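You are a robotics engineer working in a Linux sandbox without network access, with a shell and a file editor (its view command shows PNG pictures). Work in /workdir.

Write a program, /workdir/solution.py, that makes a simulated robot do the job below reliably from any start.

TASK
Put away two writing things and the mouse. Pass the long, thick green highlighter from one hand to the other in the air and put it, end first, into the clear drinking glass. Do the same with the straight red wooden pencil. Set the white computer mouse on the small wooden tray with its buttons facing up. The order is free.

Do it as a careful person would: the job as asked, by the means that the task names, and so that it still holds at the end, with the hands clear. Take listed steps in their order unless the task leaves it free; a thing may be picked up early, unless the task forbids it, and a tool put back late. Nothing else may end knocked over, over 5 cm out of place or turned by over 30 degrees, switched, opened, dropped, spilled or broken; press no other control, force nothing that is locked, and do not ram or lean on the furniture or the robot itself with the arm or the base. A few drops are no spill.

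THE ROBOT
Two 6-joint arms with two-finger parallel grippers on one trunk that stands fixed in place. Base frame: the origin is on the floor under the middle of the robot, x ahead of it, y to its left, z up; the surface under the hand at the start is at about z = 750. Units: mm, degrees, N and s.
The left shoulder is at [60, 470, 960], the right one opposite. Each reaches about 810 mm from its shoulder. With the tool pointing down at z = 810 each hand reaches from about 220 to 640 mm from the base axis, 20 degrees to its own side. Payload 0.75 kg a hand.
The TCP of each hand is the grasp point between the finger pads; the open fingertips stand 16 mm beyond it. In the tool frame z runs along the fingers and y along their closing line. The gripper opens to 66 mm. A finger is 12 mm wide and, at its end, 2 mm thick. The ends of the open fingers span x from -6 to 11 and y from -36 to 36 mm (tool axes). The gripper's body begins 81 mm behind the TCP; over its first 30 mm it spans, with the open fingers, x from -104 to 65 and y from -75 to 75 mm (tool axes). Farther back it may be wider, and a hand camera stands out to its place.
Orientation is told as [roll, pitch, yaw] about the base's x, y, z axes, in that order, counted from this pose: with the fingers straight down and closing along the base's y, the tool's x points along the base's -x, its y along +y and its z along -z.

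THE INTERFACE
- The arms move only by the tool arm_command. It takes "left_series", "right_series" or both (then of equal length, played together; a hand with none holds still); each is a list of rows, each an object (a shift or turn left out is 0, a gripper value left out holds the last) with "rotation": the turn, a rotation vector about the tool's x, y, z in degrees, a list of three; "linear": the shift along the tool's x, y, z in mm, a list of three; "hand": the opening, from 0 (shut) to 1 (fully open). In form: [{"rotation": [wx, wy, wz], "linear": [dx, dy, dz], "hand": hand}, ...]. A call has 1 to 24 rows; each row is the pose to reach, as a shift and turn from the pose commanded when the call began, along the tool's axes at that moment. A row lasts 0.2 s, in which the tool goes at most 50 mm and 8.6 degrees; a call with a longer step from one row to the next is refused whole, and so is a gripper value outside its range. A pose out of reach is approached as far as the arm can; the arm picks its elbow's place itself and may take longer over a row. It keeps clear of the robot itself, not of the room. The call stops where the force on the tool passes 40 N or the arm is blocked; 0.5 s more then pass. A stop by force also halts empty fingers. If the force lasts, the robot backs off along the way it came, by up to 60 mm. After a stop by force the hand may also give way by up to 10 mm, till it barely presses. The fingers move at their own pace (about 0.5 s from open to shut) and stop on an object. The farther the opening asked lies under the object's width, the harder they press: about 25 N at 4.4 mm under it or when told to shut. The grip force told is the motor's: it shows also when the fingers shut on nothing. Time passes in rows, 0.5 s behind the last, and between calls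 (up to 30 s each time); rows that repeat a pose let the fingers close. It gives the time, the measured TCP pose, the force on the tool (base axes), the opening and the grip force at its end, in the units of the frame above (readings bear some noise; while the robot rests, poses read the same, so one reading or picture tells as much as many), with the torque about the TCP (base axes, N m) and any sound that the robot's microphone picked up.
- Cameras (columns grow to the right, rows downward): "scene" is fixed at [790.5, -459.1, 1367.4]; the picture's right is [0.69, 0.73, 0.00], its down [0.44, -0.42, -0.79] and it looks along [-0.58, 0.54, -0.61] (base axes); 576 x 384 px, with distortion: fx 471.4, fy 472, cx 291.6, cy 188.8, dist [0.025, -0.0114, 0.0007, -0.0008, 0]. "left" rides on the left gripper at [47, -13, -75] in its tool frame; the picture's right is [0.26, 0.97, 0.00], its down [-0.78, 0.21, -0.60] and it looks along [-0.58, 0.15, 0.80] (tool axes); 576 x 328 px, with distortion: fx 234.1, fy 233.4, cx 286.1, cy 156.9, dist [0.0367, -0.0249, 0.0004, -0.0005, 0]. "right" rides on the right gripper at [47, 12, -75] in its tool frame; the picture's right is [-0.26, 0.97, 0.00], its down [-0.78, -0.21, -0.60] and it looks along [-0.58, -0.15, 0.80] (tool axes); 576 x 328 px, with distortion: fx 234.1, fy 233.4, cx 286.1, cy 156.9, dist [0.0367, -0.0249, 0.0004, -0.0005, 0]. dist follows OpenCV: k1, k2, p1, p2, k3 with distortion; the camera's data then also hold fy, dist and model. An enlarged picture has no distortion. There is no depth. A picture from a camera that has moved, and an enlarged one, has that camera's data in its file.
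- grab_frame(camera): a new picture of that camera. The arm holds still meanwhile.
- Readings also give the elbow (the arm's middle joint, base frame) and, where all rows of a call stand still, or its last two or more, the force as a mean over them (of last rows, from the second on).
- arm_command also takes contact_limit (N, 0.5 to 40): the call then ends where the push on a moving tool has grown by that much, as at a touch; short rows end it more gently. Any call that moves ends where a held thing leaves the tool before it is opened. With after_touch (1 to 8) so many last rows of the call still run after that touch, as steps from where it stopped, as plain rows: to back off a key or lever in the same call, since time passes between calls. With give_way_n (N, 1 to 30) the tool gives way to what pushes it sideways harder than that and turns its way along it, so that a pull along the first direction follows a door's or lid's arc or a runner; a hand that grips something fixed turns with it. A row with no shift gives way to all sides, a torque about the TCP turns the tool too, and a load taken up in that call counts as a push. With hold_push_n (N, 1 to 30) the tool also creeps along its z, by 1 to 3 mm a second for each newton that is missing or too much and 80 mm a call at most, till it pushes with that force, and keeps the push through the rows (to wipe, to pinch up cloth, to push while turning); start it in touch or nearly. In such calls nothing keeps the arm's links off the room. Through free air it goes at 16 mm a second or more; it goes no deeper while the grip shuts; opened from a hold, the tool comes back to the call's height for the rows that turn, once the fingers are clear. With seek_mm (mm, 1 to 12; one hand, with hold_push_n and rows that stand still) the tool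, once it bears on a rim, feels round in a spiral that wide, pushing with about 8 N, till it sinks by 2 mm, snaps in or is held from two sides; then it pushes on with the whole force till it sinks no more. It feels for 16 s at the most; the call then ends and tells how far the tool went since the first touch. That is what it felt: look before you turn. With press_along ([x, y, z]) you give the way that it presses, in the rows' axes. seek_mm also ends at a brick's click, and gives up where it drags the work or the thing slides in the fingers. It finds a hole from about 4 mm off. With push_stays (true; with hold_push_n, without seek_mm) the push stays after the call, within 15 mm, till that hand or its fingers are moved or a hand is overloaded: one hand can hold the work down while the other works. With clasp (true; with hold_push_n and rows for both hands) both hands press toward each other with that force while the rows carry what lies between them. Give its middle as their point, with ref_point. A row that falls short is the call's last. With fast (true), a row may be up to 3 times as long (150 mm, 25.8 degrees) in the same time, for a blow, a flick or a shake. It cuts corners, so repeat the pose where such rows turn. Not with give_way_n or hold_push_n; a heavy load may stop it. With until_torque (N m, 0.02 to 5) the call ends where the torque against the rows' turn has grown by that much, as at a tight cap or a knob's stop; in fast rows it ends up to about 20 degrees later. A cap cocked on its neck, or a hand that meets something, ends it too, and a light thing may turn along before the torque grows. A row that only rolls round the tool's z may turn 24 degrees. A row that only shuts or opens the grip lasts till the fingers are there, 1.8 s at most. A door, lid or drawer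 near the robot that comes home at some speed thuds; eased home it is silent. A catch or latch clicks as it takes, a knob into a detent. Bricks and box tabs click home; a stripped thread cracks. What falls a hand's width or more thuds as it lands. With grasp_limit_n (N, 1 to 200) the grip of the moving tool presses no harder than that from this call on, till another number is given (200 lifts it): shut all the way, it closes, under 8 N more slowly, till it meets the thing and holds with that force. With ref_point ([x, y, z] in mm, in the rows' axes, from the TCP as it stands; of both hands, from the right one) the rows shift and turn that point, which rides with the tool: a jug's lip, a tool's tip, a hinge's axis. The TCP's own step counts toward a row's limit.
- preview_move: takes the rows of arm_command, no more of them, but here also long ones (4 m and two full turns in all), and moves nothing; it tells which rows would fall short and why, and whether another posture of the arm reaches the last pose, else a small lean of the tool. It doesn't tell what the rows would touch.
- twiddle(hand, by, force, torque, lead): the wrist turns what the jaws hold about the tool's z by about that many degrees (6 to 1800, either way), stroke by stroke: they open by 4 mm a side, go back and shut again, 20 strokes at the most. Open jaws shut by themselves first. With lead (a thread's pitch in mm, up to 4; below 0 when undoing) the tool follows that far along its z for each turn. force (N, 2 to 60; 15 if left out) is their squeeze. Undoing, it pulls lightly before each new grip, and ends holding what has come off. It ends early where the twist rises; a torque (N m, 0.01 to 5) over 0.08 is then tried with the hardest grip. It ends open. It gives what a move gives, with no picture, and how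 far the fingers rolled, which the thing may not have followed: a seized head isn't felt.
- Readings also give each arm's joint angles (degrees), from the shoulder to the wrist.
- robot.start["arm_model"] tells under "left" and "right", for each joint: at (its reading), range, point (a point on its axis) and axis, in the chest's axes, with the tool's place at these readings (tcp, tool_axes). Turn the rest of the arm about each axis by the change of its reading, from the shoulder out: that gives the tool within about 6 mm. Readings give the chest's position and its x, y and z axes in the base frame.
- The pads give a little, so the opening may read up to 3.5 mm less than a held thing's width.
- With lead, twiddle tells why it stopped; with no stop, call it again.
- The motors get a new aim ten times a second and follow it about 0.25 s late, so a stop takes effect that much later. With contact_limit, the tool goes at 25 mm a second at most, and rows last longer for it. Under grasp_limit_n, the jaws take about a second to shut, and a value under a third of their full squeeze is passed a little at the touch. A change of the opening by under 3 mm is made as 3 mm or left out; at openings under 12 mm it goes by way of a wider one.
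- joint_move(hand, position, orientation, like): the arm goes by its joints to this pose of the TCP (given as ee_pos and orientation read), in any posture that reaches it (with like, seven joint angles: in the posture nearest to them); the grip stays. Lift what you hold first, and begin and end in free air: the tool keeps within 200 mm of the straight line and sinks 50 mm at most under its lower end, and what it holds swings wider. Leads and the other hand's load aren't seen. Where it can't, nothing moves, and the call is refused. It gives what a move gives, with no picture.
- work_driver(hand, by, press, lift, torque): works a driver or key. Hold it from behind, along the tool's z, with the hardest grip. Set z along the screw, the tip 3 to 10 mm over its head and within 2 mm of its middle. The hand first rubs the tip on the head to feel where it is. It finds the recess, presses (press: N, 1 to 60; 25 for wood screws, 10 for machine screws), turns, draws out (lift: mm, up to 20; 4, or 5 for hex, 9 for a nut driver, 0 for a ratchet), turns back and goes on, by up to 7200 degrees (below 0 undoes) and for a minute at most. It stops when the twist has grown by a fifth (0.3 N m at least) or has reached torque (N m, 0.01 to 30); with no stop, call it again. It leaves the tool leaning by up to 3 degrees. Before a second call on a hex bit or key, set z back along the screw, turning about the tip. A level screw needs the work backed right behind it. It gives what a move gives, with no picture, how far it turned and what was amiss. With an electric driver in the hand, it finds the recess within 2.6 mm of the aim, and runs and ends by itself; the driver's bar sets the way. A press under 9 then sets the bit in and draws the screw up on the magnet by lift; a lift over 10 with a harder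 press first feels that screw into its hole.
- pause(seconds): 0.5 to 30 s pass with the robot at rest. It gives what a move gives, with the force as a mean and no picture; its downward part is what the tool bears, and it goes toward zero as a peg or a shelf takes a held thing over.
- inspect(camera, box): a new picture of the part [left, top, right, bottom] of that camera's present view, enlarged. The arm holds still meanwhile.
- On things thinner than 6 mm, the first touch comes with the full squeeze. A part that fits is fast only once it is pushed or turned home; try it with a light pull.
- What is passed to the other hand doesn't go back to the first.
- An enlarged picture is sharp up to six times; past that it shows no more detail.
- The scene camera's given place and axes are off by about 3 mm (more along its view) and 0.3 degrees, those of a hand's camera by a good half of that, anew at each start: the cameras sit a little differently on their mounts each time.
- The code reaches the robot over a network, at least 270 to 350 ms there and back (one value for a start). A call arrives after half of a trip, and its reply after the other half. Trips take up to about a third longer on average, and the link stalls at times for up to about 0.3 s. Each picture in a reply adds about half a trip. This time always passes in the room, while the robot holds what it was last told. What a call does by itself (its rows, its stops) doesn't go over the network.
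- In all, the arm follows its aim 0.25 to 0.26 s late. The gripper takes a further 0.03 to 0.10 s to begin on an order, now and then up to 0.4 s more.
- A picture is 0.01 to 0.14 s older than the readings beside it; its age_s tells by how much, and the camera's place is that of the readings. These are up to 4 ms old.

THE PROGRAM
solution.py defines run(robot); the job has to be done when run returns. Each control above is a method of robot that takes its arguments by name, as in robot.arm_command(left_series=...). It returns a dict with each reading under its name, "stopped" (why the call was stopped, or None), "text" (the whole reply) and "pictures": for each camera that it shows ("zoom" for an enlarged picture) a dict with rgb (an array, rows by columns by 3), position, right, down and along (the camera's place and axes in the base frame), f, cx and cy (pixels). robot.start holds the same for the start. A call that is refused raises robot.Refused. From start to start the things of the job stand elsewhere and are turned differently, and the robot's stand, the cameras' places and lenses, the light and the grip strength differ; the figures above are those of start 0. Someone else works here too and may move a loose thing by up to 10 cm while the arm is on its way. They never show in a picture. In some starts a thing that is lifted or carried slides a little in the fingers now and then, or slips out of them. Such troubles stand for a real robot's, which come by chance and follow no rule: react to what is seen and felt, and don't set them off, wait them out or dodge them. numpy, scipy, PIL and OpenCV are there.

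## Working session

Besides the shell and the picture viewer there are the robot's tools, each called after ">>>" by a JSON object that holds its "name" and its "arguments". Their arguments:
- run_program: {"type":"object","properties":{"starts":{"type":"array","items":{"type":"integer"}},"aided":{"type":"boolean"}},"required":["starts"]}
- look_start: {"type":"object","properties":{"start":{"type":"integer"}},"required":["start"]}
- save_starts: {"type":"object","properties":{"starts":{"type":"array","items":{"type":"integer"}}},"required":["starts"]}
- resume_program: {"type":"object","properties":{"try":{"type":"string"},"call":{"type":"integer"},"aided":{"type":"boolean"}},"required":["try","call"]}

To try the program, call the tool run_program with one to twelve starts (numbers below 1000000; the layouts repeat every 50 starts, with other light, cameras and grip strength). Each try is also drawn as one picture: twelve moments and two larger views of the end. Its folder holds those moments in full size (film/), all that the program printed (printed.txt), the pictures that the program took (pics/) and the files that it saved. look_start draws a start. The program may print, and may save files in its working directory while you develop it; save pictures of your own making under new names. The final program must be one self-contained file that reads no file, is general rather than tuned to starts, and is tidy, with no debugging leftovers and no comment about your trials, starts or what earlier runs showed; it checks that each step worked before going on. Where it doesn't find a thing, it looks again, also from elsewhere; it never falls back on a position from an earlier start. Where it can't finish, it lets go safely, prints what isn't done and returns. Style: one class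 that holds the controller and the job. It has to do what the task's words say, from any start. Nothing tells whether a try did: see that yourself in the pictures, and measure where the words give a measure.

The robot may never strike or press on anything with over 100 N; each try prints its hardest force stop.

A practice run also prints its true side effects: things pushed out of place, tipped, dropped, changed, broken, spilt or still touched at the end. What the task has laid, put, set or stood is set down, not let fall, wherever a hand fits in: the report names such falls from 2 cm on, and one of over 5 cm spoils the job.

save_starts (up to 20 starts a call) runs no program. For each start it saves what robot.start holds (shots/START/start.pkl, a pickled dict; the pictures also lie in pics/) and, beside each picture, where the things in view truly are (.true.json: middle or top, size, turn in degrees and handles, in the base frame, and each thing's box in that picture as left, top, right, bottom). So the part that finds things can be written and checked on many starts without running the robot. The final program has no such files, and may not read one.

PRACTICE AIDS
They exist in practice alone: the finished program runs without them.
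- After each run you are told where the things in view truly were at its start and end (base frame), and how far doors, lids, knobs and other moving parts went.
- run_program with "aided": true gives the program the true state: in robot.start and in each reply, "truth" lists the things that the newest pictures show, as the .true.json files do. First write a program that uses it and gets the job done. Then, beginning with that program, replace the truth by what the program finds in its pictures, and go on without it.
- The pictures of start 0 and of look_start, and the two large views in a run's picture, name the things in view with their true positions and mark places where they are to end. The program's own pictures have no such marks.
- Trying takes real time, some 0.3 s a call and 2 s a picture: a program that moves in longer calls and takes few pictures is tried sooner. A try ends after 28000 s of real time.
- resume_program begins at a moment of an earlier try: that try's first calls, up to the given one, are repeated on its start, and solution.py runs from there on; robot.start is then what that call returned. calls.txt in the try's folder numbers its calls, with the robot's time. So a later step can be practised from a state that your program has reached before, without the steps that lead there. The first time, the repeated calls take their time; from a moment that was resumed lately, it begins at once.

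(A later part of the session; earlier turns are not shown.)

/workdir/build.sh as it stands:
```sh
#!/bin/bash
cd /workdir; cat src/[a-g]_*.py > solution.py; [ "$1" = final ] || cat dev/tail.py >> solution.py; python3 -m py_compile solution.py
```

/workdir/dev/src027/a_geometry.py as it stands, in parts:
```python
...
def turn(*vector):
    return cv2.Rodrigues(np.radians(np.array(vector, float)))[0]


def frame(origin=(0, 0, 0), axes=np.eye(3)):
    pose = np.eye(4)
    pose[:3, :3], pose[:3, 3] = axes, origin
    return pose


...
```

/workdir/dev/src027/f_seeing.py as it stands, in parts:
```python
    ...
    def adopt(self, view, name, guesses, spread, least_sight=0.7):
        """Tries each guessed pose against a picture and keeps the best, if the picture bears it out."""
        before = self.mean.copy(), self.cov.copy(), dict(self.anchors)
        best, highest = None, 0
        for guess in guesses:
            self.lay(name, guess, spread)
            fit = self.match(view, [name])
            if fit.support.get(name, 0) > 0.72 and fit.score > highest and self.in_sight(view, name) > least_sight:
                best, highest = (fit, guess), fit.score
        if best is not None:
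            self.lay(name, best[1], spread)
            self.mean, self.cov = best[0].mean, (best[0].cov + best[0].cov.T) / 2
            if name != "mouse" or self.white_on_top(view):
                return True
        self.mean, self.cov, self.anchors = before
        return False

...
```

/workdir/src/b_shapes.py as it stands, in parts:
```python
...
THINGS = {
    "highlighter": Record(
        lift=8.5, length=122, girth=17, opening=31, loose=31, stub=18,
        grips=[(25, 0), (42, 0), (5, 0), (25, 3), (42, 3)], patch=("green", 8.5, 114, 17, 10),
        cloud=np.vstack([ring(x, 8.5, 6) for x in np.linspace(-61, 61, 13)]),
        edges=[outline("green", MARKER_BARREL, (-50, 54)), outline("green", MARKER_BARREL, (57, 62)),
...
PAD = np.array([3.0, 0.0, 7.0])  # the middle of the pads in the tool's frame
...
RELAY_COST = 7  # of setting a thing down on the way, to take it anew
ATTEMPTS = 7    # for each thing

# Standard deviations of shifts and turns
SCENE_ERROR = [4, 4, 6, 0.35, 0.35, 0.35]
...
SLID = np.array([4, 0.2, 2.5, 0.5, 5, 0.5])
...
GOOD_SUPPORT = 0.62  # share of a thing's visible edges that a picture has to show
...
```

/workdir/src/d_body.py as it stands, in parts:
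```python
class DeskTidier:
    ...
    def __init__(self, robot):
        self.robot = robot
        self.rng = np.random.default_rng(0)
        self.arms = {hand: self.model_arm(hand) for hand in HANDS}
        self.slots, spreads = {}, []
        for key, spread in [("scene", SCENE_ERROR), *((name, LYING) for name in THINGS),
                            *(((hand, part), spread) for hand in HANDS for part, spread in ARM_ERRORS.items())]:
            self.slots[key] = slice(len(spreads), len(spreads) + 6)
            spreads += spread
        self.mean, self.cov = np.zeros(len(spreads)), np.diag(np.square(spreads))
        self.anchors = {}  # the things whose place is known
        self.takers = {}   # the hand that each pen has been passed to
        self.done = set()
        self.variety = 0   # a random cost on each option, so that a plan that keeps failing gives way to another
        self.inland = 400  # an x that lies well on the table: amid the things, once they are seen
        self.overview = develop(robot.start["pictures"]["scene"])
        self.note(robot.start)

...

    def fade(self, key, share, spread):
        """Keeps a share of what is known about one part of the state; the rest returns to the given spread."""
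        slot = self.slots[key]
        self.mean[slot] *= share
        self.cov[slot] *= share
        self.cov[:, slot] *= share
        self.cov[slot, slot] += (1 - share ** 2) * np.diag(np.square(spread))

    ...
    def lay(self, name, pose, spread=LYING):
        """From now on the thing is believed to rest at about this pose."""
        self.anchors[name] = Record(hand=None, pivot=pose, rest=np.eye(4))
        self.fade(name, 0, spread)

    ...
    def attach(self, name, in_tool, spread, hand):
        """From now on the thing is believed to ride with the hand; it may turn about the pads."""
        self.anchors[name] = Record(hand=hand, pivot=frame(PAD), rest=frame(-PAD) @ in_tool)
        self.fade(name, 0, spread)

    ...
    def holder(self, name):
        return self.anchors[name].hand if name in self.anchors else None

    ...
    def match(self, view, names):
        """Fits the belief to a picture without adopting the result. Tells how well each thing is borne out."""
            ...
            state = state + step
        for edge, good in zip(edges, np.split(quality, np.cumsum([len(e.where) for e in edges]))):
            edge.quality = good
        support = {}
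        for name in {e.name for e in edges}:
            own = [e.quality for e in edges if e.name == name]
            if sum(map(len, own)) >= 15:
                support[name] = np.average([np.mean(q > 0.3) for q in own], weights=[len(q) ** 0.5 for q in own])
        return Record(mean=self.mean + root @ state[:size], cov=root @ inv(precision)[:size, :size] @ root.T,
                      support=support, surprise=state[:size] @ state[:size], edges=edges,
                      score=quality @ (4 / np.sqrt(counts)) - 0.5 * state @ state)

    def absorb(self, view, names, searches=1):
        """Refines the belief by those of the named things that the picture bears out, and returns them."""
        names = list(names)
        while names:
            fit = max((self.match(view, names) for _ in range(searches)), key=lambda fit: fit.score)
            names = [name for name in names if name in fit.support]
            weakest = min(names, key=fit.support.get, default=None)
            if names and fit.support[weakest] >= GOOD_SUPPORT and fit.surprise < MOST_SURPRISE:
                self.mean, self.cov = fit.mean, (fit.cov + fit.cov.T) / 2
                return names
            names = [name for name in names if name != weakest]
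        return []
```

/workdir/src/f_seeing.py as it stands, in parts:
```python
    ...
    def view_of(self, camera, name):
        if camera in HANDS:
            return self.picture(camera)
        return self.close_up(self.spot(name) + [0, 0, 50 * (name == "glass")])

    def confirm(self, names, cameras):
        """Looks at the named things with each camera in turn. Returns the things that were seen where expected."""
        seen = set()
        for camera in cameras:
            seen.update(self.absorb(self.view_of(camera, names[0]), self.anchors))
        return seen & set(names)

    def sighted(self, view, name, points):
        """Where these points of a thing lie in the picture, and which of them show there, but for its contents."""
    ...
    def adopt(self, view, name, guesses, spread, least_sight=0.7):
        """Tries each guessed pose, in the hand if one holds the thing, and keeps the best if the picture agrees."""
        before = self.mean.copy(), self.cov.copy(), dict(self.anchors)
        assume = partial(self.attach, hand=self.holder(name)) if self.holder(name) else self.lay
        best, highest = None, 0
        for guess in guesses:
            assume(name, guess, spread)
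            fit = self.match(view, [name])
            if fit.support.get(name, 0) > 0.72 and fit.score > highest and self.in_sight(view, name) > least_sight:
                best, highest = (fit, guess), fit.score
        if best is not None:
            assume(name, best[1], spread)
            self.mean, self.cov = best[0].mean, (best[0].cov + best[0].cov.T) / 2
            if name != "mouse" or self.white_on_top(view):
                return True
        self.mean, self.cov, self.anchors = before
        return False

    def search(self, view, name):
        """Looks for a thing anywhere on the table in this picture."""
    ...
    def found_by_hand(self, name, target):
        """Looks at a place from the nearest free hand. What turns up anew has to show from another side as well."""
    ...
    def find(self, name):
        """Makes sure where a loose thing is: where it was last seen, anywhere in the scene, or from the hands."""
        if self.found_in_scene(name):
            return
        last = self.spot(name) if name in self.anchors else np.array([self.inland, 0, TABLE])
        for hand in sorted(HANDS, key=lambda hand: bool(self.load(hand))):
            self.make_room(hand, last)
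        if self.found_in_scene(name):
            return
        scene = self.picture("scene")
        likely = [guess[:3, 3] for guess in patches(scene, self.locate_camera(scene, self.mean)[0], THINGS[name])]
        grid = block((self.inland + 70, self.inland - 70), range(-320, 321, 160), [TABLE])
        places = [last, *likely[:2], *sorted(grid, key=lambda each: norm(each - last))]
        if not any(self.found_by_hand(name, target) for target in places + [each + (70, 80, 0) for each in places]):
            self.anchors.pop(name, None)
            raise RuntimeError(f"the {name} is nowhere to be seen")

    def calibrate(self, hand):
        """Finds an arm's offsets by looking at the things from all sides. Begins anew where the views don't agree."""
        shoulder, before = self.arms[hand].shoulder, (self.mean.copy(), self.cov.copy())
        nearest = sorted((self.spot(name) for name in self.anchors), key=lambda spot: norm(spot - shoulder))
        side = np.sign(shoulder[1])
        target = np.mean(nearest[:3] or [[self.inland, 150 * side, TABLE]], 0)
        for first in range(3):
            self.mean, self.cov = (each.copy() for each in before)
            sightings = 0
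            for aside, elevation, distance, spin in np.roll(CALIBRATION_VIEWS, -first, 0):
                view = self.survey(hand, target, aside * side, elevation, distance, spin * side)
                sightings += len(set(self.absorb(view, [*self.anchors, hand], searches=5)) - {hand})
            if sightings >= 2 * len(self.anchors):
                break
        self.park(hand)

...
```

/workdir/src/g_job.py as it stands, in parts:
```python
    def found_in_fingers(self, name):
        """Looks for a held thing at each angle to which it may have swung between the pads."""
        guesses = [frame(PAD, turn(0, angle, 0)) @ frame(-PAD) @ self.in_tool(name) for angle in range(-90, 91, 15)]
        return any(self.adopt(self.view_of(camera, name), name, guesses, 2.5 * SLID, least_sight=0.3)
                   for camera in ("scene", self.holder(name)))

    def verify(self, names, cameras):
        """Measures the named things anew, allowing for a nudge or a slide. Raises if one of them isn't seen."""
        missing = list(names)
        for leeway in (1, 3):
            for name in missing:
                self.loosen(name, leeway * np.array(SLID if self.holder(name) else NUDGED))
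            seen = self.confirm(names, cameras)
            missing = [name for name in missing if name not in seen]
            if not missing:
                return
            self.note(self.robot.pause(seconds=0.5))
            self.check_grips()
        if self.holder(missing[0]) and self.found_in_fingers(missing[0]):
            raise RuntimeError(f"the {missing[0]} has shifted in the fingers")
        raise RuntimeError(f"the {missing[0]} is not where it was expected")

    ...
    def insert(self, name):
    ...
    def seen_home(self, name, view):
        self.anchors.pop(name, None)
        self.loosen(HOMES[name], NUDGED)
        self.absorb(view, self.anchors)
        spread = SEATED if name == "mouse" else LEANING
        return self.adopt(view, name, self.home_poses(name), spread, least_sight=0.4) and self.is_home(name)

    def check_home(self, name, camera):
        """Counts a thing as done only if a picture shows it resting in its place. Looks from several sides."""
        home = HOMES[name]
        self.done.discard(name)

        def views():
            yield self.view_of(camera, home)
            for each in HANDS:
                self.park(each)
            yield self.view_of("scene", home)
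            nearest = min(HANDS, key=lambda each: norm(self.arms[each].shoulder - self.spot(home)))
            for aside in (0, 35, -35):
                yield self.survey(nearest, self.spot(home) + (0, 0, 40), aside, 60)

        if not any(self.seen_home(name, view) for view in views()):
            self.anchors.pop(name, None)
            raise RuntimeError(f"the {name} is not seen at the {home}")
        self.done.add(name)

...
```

```bash
cd /workdir; echo 322; awk '/NOTE swing pencil/{f=1} f{print}' runs/030_start322/dbg.txt | cut -c1-200 | head -24; echo 325;  awk '/NOTE swing pencil/{f=1} f{print}' runs/030_start325/dbg.txt | cut -c1-200 | head -24; echo 326; awk '/NOTE swing high/{f=1} f{print}' runs/030_start326/dbg.txt | cut -c1-200 | head -34; echo 56; grep -B12 "\[366 " runs/020_start56/dbg.txt | cut -c1-200 | head -24
```

```text
322
[175 354s] NOTE swing pencil 40
[178 366s] travel right [ 533.2 -105.6 1018.5] miss [-1.5  1.1 -5.2] [ 0.1  0.6 -0.4] q [ 57  44  59 -75  78 118] w 5.3 F [-1.8, -2.0, 4.3] cpu 0.2
[179 368s] grip left 66.0 -> 66.1 0.1
[181 375s] travel left [515.  120.8 958.5] miss [-0.1 -1.8  0.8] [ 0.2 -0.1  0.3] q [ 30  27  78  28  50 -53] w 66.1 F [-15.3, 9.2, -0.4] cpu 0.1
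[182 375s]   see left sur 2 glas 0.78[-0.4  0.2 -0.5] high 1.00[-0.4  0.1 -0.5] penc 0.09 REJ tray 1.00[-0.5  0.1 -0.6]
[183 375s]   see scene sur 29 glas 1.00[ 0.  -0.1 -0. ] high 0.75[ 0.2 -0.1 -0.1] mous 0.92[ 0.1 -0.2 -0. ] penc 0.74[ 15.  -13.5   3. ] tray 1.00[ 0.2 -0.2 -0. ]
[183 375s]      held penc [51.4 -2.6 30.3] ang -153.3 ('map-truth', array([-20.6,   1.6,  -1.4]))
[184 375s]   see right sur 0 penc 0.25 REJ
[185 380s] slide right [ 535.2 -100.   997.2] miss [-0.8 -0.6 -0.7] [0.2 0.3 0.1] q [ 53  39  60 -55  68 111] w 5.3 F [15.0, 22.1, 0.1] cpu 0.0
[186 380s]   see left sur 3 glas 0.82[-0.2  0.1 -0. ] high 1.00[-0.1  0.2 -0.2] penc 0.20 REJ tray 1.00[-0.1  0.2 -0.1]
[187 380s]   see scene sur 3 glas 0.96[-0.1  0.1  0. ] high 0.52 REJ mous 0.96[-0. -0. -0.] penc 0.96[ 5.9 -4.  -0.4] tray 1.00[-0.  0. -0.]
[187 380s]      held penc [47.4 -2.8 36.2] ang -146.1 ('map-truth', array([-15.3,  -4.3,   4.3]))
[188 380s]   see right sur 2 penc 0.45 REJ
[195 394s] slide right [535.5 -71.1 914.1] miss [0.9 2.  9.9] [-0.9 -0.4  0.6] q [ 53  46  58 -50  61 114] w 5.3 F [8.8, 15.6, 5.8] cpu 0.1
[196 394s]   see left sur 1 glas 0.05 REJ high 0.10 REJ penc 0.06 REJ tray 1.00[-0.  0.  0.]
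[197 394s]   see scene sur 6 glas 0.07 REJ high 0.15 REJ mous 0.95[ 0.  0. -0.] penc 0.67[10.2 -7.5  0.7] tray 1.00[ 0.  0. -0.]
[197 394s]      held penc [38.  -3.1 44.6] ang -135.9 ('map-truth', array([-20. ,   1.2,  -1.8]))
[198 394s]   see right sur 2 glas 0.14 REJ high 0.46 REJ penc 0.20 REJ
[200 399s]   see left sur 6 glas 0.09 REJ high 0.10 REJ penc 0.05 REJ tray 1.00[-0. -0. -0.]
[201 399s]   see scene sur 12 glas 0.14 REJ high 0.08 REJ mous 0.95[ 0. -0. -0.] penc 0.93[ 2.  -0.6 -1.5] tray 1.00[ 0. -0.  0.]
[201 399s]      held penc [37.8 -3.2 47.3] ang -129.8 ('map-truth', array([-18.8,   0.3,  -3.9]))
[202 399s]   see right sur 1 glas 0.17 REJ high 0.43 REJ penc 0.15 REJ
[203 403s]   !! verify [] the glass is not where it was expected
[203 403s]   !! insert ['pencil'] the glass is not where it was expected
325
[170 345s] NOTE swing pencil 40
[174 362s] travel right [ 419.6 -119.4 1020.2] miss [ 1.5 -0.6  2.5] [-0.1  0.3 -0.9] q [  23   30   79   65   88 -118] w 5.8 F [9.0, 3.9, -5.5] cpu 0.2
[175 364s] grip left 66.0 -> 66.1 0.2
[177 370s] travel left [426.3 -21.7 986.7] miss [-1.6 -0.1 -2.8] [0.1 0.6 0.1] q [54 37 53  0 64 -6] w 66.1 F [-16.4, 23.2, -6.4] cpu 0.1
[178 370s]   see left sur 5 glas 0.69[ 0.8 -0.1  0.7] high 0.92[0.2 0.3 1.1] penc 0.10 REJ tray 1.00[0.9 0.5 1.3]
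[179 370s]   see scene sur 2 glas 0.96[0.6 0.2 0. ] mous 0.96[ 0.1  0.  -0. ]
[180 370s]   see right sur 12 penc 0.81[-6.   2.2 11.6]
[180 370s]      held penc [55.3  2.4 24.4] ang -167.0 ('map-truth', array([ 15.8, -23.1,   1.5]))
[181 375s] slide right [ 428.2 -125.9 1000. ] miss [ 2.3  0.7 -0.1] [ 0.1  0.2 -0.8] q [  24   30   78   58   85 -118] w 5.8 F [-14.7, -8.2, 0.5] cpu 0.0
[182 375s]   see left sur 12 glas 0.54 REJ high 0.92[-0.1 -0.   0.4] penc 0.88[18.6  0.2 -4.3] tray 1.00[-0.  -0.   0.3]
[182 375s]      held penc [48.9  3.1 42.3] ang -148.2 ('map-truth', array([ 5. , -7. ,  0.8]))
[183 375s]   see scene sur 1 glas 0.96[ 0.1 -0.   0. ] mous 0.96[ 0. -0. -0.] penc 0.04 REJ
[184 375s]   see right sur 1 penc 1.00[ 0.9 -0.2 -0.8]
[184 375s]      held penc [49.8  2.9 41.6] ang -147.6 ('map-truth', array([ 5.7, -7.9,  0.9]))
[186 383s] slide right [ 450.  -137.6  920.7] miss [-0.9  0.3 -0. ] [-0.3 -0.1 -0.1] q [  26   32   82   42   70 -117] w 5.5 F [-2.1, 1.8, -8.7] cpu 0.0
[187 383s]   see left sur 7 glas 0.21 REJ high 0.34 REJ penc 0.82[ 2.3 -1.1 -2.5] tray 1.00[-0.   0.   0.2]
[187 383s]      held penc [46.4  3.6 42.6] ang -142.4 ('map-truth', array([  6.1, -11.8,   5.8]))
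[188 383s]   see scene sur 0 glas 0.07 REJ high 0.00 REJ mous 0.94[-0. -0. -0.]
[189 383s]   see right sur 3 glas 0.12 REJ mous 0.68[-0.8 -0.2 -0.1] penc 1.00[ 2.  -0.2 -0.1]
[189 383s]      held penc [48.4  3.4 42.5] ang -141.8 ('map-truth', array([  8. , -13.1,   4.7]))
[191 387s]   see left sur 9 glas 0.54 REJ high 0.32 REJ penc 0.81[-0.5 -0.1  0.3] tray 1.00[-0.   0.   0.1]
[191 387s]      held penc [48.8  3.6 42.2] ang -141.9 ('map-truth', array([  7.7, -13.6,   4.1]))
[192 387s]   see scene sur 8 glas 1.00[10.1 -8.6  0. ] high 0.00 REJ mous 0.95[ 0. -0. -0.]
[193 387s]   see right sur 1 mous 0.64[-0.2  0.1  0.1] penc 1.00[ 0.1 -0.1  0.1]
326
[114 230s] NOTE swing highlighter 40
[117 241s] travel right [ 568.8 -156.4  981. ] miss [ 0.1 -0.9 -4. ] [ 0.1  0.4 -0.7] q [ 49  42  64 -68  74 100] w 15.8 F [2.4, 3.9, 4.6] cpu 0.1
[118 242s] grip left 66.0 -> 65.7 0.1
[120 249s] travel left [ 479.1  109.9 1016.9] miss [ 1.2 -0.3 -0.6] [-0.2 -0.1  0.1] q [ 31  22  76  32  60 -55] w 65.7 F [-12.4, 8.4, -3.0] cpu 0.1
[121 249s]   see left sur 3 glas 0.04 REJ high 0.02 REJ mous 1.00[1.2 1.  0.9] tray 1.00[1.4 1.2 1.2]
[122 249s]   see scene sur 5 glas 0.07 REJ mous 0.73[ 0. -0.  0.] penc 0.94[ 0. -0. -0.] tray 1.00[-0. -0.  0.]
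[123 249s]   see right sur 3 high 0.80[-0.3  0.1  6.8]
[123 249s]      held high [46.6 -0.7 15. ] ang -171.1 ('map-truth', array([-15.4,   7.4,   3.1]))
[125 253s]   see left sur 1 glas 0.05 REJ high 0.00 REJ mous 0.96[-0.1 -0.3  0.2] tray 1.00[-0.  -0.3  0.3]
[126 253s]   see scene sur 4 glas 0.07 REJ high 0.40 REJ mous 0.94[-0. -0. -0.] penc 0.94[ 0. -0. -0.] tray 1.00[-0.  -0.1 -0. ]
[127 253s]   see right sur 1 high 0.81[-1.3 -0.1  4.1]
[127 253s]      held high [45.3 -0.8 19. ] ang -167.0 ('map-truth', array([-11.6,   5.7,   1.9]))
[128 257s]   !! verify [] the glass is not where it was expected
[128 257s]   !! insert ['highlighter'] the glass is not where it was expected
[129 260s] slide left [ 473.8  140.7 1061.9] miss [0.3 1.6 2.2] [-0.3  0.2  0.1] q [ 28  16  75  31  67 -55] w 65.7 F [0.5, -0.8, -7.8] cpu 0.0
[131 267s] travel left [ 300.  470. 1080.] miss [-2.1  1.1 -1.8] [-0.1  0.4 -0.1] q [ -1 -23 109   2  95   1] w 65.7 F [11.2, -1.0, 6.6] cpu 0.1
[131 267s] DONE recover ['highlighter'] cpu 0
[132 267s]   see scene sur 4 glas 0.05 REJ high 0.42 REJ mous 0.89[ 0.  0. -0.] penc 0.94[ 0. -0. -0.] tray 1.00[ 0. -0. -0.]
[134 267s]   adopt glass scene False  [654. 282. 750.] sup 0.39 
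[135 267s]   adopt glass scene False  [140. -66. 750.] sup 0.00 
[136 267s]   adopt glass scene False  [268. 280. 750.] sup 0.29 
[137 267s]   adopt glass scene False  [324. 222. 750.] sup 0.24 
[138 275s] travel right [ 457.7 -300.   971.9] miss [ 0.7 -0.1 -1.8] [-0.2  0.3  0.3] q [ 47  12 117 -76  65 122] w 15.8 F [10.2, 12.0, -4.3] cpu 0.1
[139 275s]   see scene sur 0 glas 0.07 REJ mous 0.97[ 0. -0. -0.] penc 0.94[ 0. -0. -0.] tray 0.98[-0. -0.  0.]
[141 275s]   adopt glass scene False  [324. 362. 750.] sup 0.30 
[142 275s]   adopt glass scene False  [654. 282. 750.] sup 0.40 
[143 275s]   adopt glass scene False  [ 226. -362.  750.] sup 0.48 
[144 275s]   adopt glass scene False  [308. 514. 750.] sup 0.24 
[147 286s] travel left [427.9  11.  976.6] miss [-1.3 -1.3 -2. ] [0.1 0.4 0.1] q [51 41 46  2 81 -1] w 65.7 F [-18.5, 22.9, -8.8] cpu 0.1
[148 286s]   see left sur 7 glas 0.38 REJ mous 1.00[0.1 0.7 0.3] penc 1.00[0.2 0.6 0.2]
[148 286s]   adopt glass left False  [ 356. -316.  750.] sup 0.38 
[148 286s]   adopt glass left False  [ 686. -488.  750.] sup 0.38 
[148 286s]   adopt glass left False  [388. -94. 750.] sup 0.38 
[148 286s]   adopt glass left False  [726.   2. 750.] sup 0.38 
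56
[344 768s] DONE plan_grasp ['highlighter'] cpu 10
[345 781s] grip right 66.0 -> 65.8 0.0
[347 788s] travel right [348.2  -2.2 813.2] miss [0.4 2.3 0.2] [-0.3 -0.1  0.4] q [ 65  43  73 -22  56  74] w 65.8 F [-8.4, -18.9, 2.1] cpu 0.1
[348 788s]   see right sur 1 high 0.99[-0.4  0.4  0.2] penc 0.81[-0.4 -0.2  0. ] tray 0.99[-0.3 -0.1  0.2]
[349 791s] grip right 31 -> 30.7 0.1
[353 798s] slide right [348.3  -1.7 790.2] miss [-0.5 -0.4 -0.8] [-0.2  0.1  0. ] q [ 65  45  75 -22  53  75] w 30.7 F [6.2, 13.1, -0.1] cpu 0.0
[354 798s]   see right sur 0 high 0.95[-0.1  0.1 -0.1] penc 0.91[-0.   0.  -0.1]
[361 810s] slide right [348.4  -1.7 773.2] miss [0.8 0.1 0.2] [-0.2 -0.   0.3] q [ 65  47  74 -23  51  76] w 30.7 F [4.3, 9.8, -1.8] cpu 0.1
[362 810s]   see right sur 2 high 0.97[ 0.8  0.2 -1. ] penc 0.90[-0.  -0.1 -0.4]
[363 813s] slide right [347.6  -1.4 765.7] miss [1.  1.  3.1] [-0.2 -0.3  0.2] q [ 65  48  74 -23  51  76] w 31.2 F [-4.2, -10.2, 8.9] cpu 0.0
[365 817s] grip right 0 -> 15.8 21.5
[365 817s]   attach highlighter right [-19.1   0.   18.8] [0.93, -0.0, -0.36]
[366 820s] STOP stopped in row 8 (right hand): the held thing left the tool; the commanded pose is now the measured one
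[366 820s]   !! send ['right'] the highlighter has left the right hand
[366 820s]   !! pick ['highlighter', 'right'] the highlighter has left the right hand
```

```bash
cd /workdir; cat > dev/votes.py <<'E'
import re,glob,collections
C=collections.Counter()
for f in sorted(glob.glob('runs/02[6-9]_start*/dbg.txt')):
    held=None; grp=[]; last=''
    def flush():
        global grp
        if held and grp:
            a=sum(x[1]=='A' for x in grp); r=sum(x[1]=='R' for x in grp)
            C[held,len(grp),a,r]+=1
            if r>=a and held!='mous': print(f[5:-8],grp[0][2],held,[(x[0],x[1],x[3]) for x in grp])
        grp=[]
    for l in open(f):
        m=re.search(r'attach (\w+)',l)
        if m: flush(); held=m[1][:4]; continue
        m=re.search(r'^(\[.*?\]) +see (\w+)(.*)',l)
        if m and held:
            k=re.search(held+r' (\d\.\d\d)( REJ)?',m[3]); grp.append((m[2],'-' if not k else 'R' if k[2] else 'A',m[1],k and k[1])); continue
        if ' held ' in l: continue
        flush()
        if re.search(r'grip \w+ (24|31|60.8) ',l) or 'has left' in l or 'DONE find' in l: held=None
for k in sorted(C): print(k,C[k])
E
python3 dev/votes.py | tail -60
```

```text
028_start171 [99 205s] high [('left', 'R', '0.10'), ('scene', 'R', '0.00'), ('left', 'R', '0.32'), ('scene', 'R', '0.00')]
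028_start171 [105 211s] high [('scene', 'R', '0.00')]
028_start210 [183 375s] penc [('right', 'A', '0.73'), ('left', 'R', '0.52')]
028_start210 [187 380s] penc [('right', 'A', '0.80'), ('left', 'R', '0.53')]
028_start210 [190 384s] penc [('right', 'A', '0.84'), ('left', 'R', '0.53')]
028_start228 [207 424s] penc [('left', 'A', '0.96'), ('scene', 'R', '0.47')]
028_start228 [214 434s] penc [('left', 'A', '0.91'), ('scene', 'R', '0.33')]
029_start210 [184 365s] penc [('left', 'R', '0.58'), ('left', 'R', '0.60')]
029_start210 [190 369s] penc [('scene', '-', None)]
('high', 1, 0, 1) 1
('high', 1, 1, 0) 25
('high', 2, 1, 0) 15
('high', 2, 2, 0) 141
('high', 3, 2, 0) 6
('high', 3, 3, 0) 30
('high', 4, 0, 4) 1
('mous', 1, 1, 0) 60
('mous', 2, 1, 0) 2
('mous', 2, 2, 0) 72
('penc', 1, 0, 0) 1
('penc', 1, 1, 0) 25
('penc', 2, 0, 2) 1
('penc', 2, 1, 0) 9
('penc', 2, 1, 1) 5
('penc', 2, 2, 0) 138
('penc', 3, 2, 0) 3
('penc', 3, 2, 1) 1
('penc', 3, 3, 0) 32
('penc', 4, 4, 0) 1
```

```bash
cd /workdir; rm -rf dev/src030; cp -r src dev/src030; grep -n "confirm(" src/*.py; python3 - <<'E'
import sys; sys.path.insert(0,'dev'); from sub import sub
sub('d_body.py','''        return Record(mean=self.mean + root @ state[:size], cov=root @ inv(precision)[:size, :size] @ root.T,
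                      support=support, surprise=state[:size] @ state[:size], edges=edges,
                      score=quality @ (4 / np.sqrt(counts)) - 0.5 * state @ state)''',
'''        cov = root @ inv(precision)[:size, :size] @ root.T
        return Record(mean=self.mean + root @ state[:size], cov=(cov + cov.T) / 2, support=support, edges=edges,
                      surprise=state[:size] @ state[:size], score=quality @ (4 / np.sqrt(counts)) - 0.5 * state @ state)''')
sub('d_body.py','self.mean, self.cov = fit.mean, (fit.cov + fit.cov.T) / 2','self.mean, self.cov = fit.mean, fit.cov')
sub('f_seeing.py','self.mean, self.cov = best[0].mean, (best[0].cov + best[0].cov.T) / 2','self.mean, self.cov = best[0].mean, best[0].cov')
sub('f_seeing.py','''    def confirm(self, names, cameras):
        """Looks at the named things with each camera in turn. Returns the things that were seen where expected."""
        seen = set()
        for camera in cameras:
            seen.update(self.absorb(self.view_of(camera, names[0]), self.anchors))
        return seen & set(names)

''','')
sub('f_seeing.py','''        """Tries each guessed pose, in the hand if one holds the thing, and keeps the best if the picture agrees."""
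        before = self.mean.copy(), self.cov.copy(), dict(self.anchors)
        assume = partial(self.attach, hand=self.holder(name)) if self.holder(name) else self.lay
        best, highest = None, 0
        for guess in guesses:
            assume(name, guess, spread)''','''        """Tries each guessed pose of a loose thing, and keeps the best if the picture agrees."""
        before = self.remember()
        best, highest = None, 0
        for guess in guesses:
            self.lay(name, guess, spread)''')
sub('f_seeing.py','''            assume(name, best[1], spread)''','''            self.lay(name, best[1], spread)''')
sub('f_seeing.py','''        self.mean, self.cov, self.anchors = before
''','''        self.restore(before)
''')
sub('f_seeing.py','''        shoulder, before = self.arms[hand].shoulder, (self.mean.copy(), self.cov.copy())''','''        shoulder, before = self.arms[hand].shoulder, self.remember()''')
sub('f_seeing.py','''            self.mean, self.cov = (each.copy() for each in before)
''','''            self.restore(before)
''')
sub('d_body.py','''    def fade(self, key, share, spread):''','''    def remember(self):
        return self.mean.copy(), self.cov.copy(), self.anchors.copy()

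    def restore(self, belief):
        self.mean, self.cov, self.anchors = (part.copy() for part in belief)

    def fade(self, key, share, spread):''')
sub('g_job.py','''    def found_in_fingers(self, name):
        """Looks for a held thing at each angle to which it may have swung between the pads."""
        guesses = [frame(PAD, turn(0, angle, 0)) @ frame(-PAD) @ self.in_tool(name) for angle in range(-90, 91, 15)]
        return any(self.adopt(self.view_of(camera, name), name, guesses, 2.5 * SLID, least_sight=0.3)
                   for camera in ("scene", self.holder(name)))
''','''    def agreement(self, name, views):
        """Fits a thing to each picture in turn. Adds up by how much they bear it out or fall short of that."""
        total = 0
        for view in views:
            fit = self.match(view, [name])
            margin = fit.support.get(name, GOOD_SUPPORT) - GOOD_SUPPORT
            if margin > 0:
                self.mean, self.cov = fit.mean, fit.cov
            total += margin
        return total

    def check_swing(self, name, views):
        """Raises if the pictures agree on a held thing at another angle between the pads, and notes that angle."""
        if all(self.match(view, [name]).support.get(name, 1) >= GOOD_SUPPORT for view in views):
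            return
        hand, in_tool, before = self.holder(name), self.in_tool(name), self.remember()
        best, highest = None, max(0.1, self.agreement(name, views) + 0.25)
        for angle in range(-90, 91, 15):
            self.restore(before)
            self.attach(name, frame(PAD, turn(0, angle, 0)) @ frame(-PAD) @ in_tool, 2.5 * SLID, hand)
            agreement = self.agreement(name, views)
            if agreement > highest:
                best, highest = self.remember(), agreement
        self.restore(best or before)
        if best:
            raise RuntimeError(f"the {name} has shifted in the fingers")
''')
sub('g_job.py','''            seen = self.confirm(names, cameras)
''','''            views = [self.view_of(camera, names[0]) for camera in cameras]
            if self.holder(names[0]):
                self.check_swing(names[0], views)
            seen = [name for view in views for name in self.absorb(view, self.anchors)]
''')
sub('g_job.py','''        if self.holder(missing[0]) and self.found_in_fingers(missing[0]):
            raise RuntimeError(f"the {missing[0]} has shifted in the fingers")
''','')
sub('g_job.py','''        if not any(self.seen_home(name, view) for view in views()):''','''        if home not in self.anchors or not any(self.seen_home(name, view) for view in views()):''')
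sub('f_seeing.py','''        places = [last, *likely[:2], *sorted(grid, key=lambda each: norm(each - last))]
        if not any(self.found_by_hand(name, target) for target in places + [each + (70, 80, 0) for each in places]):
            self.anchors.pop(name, None)
''','''        places = [last, *likely[:2], *sorted(grid, key=lambda each: norm(each - last))]
        places += [each + (70, 80, 0) for each in places]
        if self.losses[name] >= SEARCHES or not any(self.found_by_hand(name, target) for target in places):
            self.losses[name] += 1
            self.anchors.pop(name, None)
''')
sub('d_body.py','''        self.done = set()
''','''        self.done = set()
        self.losses = dict.fromkeys(THINGS, 0)  # how often each thing was searched for in vain
''')
sub('b_shapes.py','''ATTEMPTS = 7    # for each thing
''','''ATTEMPTS = 7    # for each thing
SEARCHES = 3    # of the whole table with the hands' cameras, for each thing
''')
E
./build.sh; awk 'length>120' src/*.py
```

```text
src/f_seeing.py:25:    def confirm(self, names, cameras):
src/g_job.py:13:            seen = self.confirm(names, cameras)
```

```bash
cd /workdir; ./build.sh; cat dev/swing_test.py >> solution.py; python3 -m py_compile solution.py
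```

```text
(no output)
```

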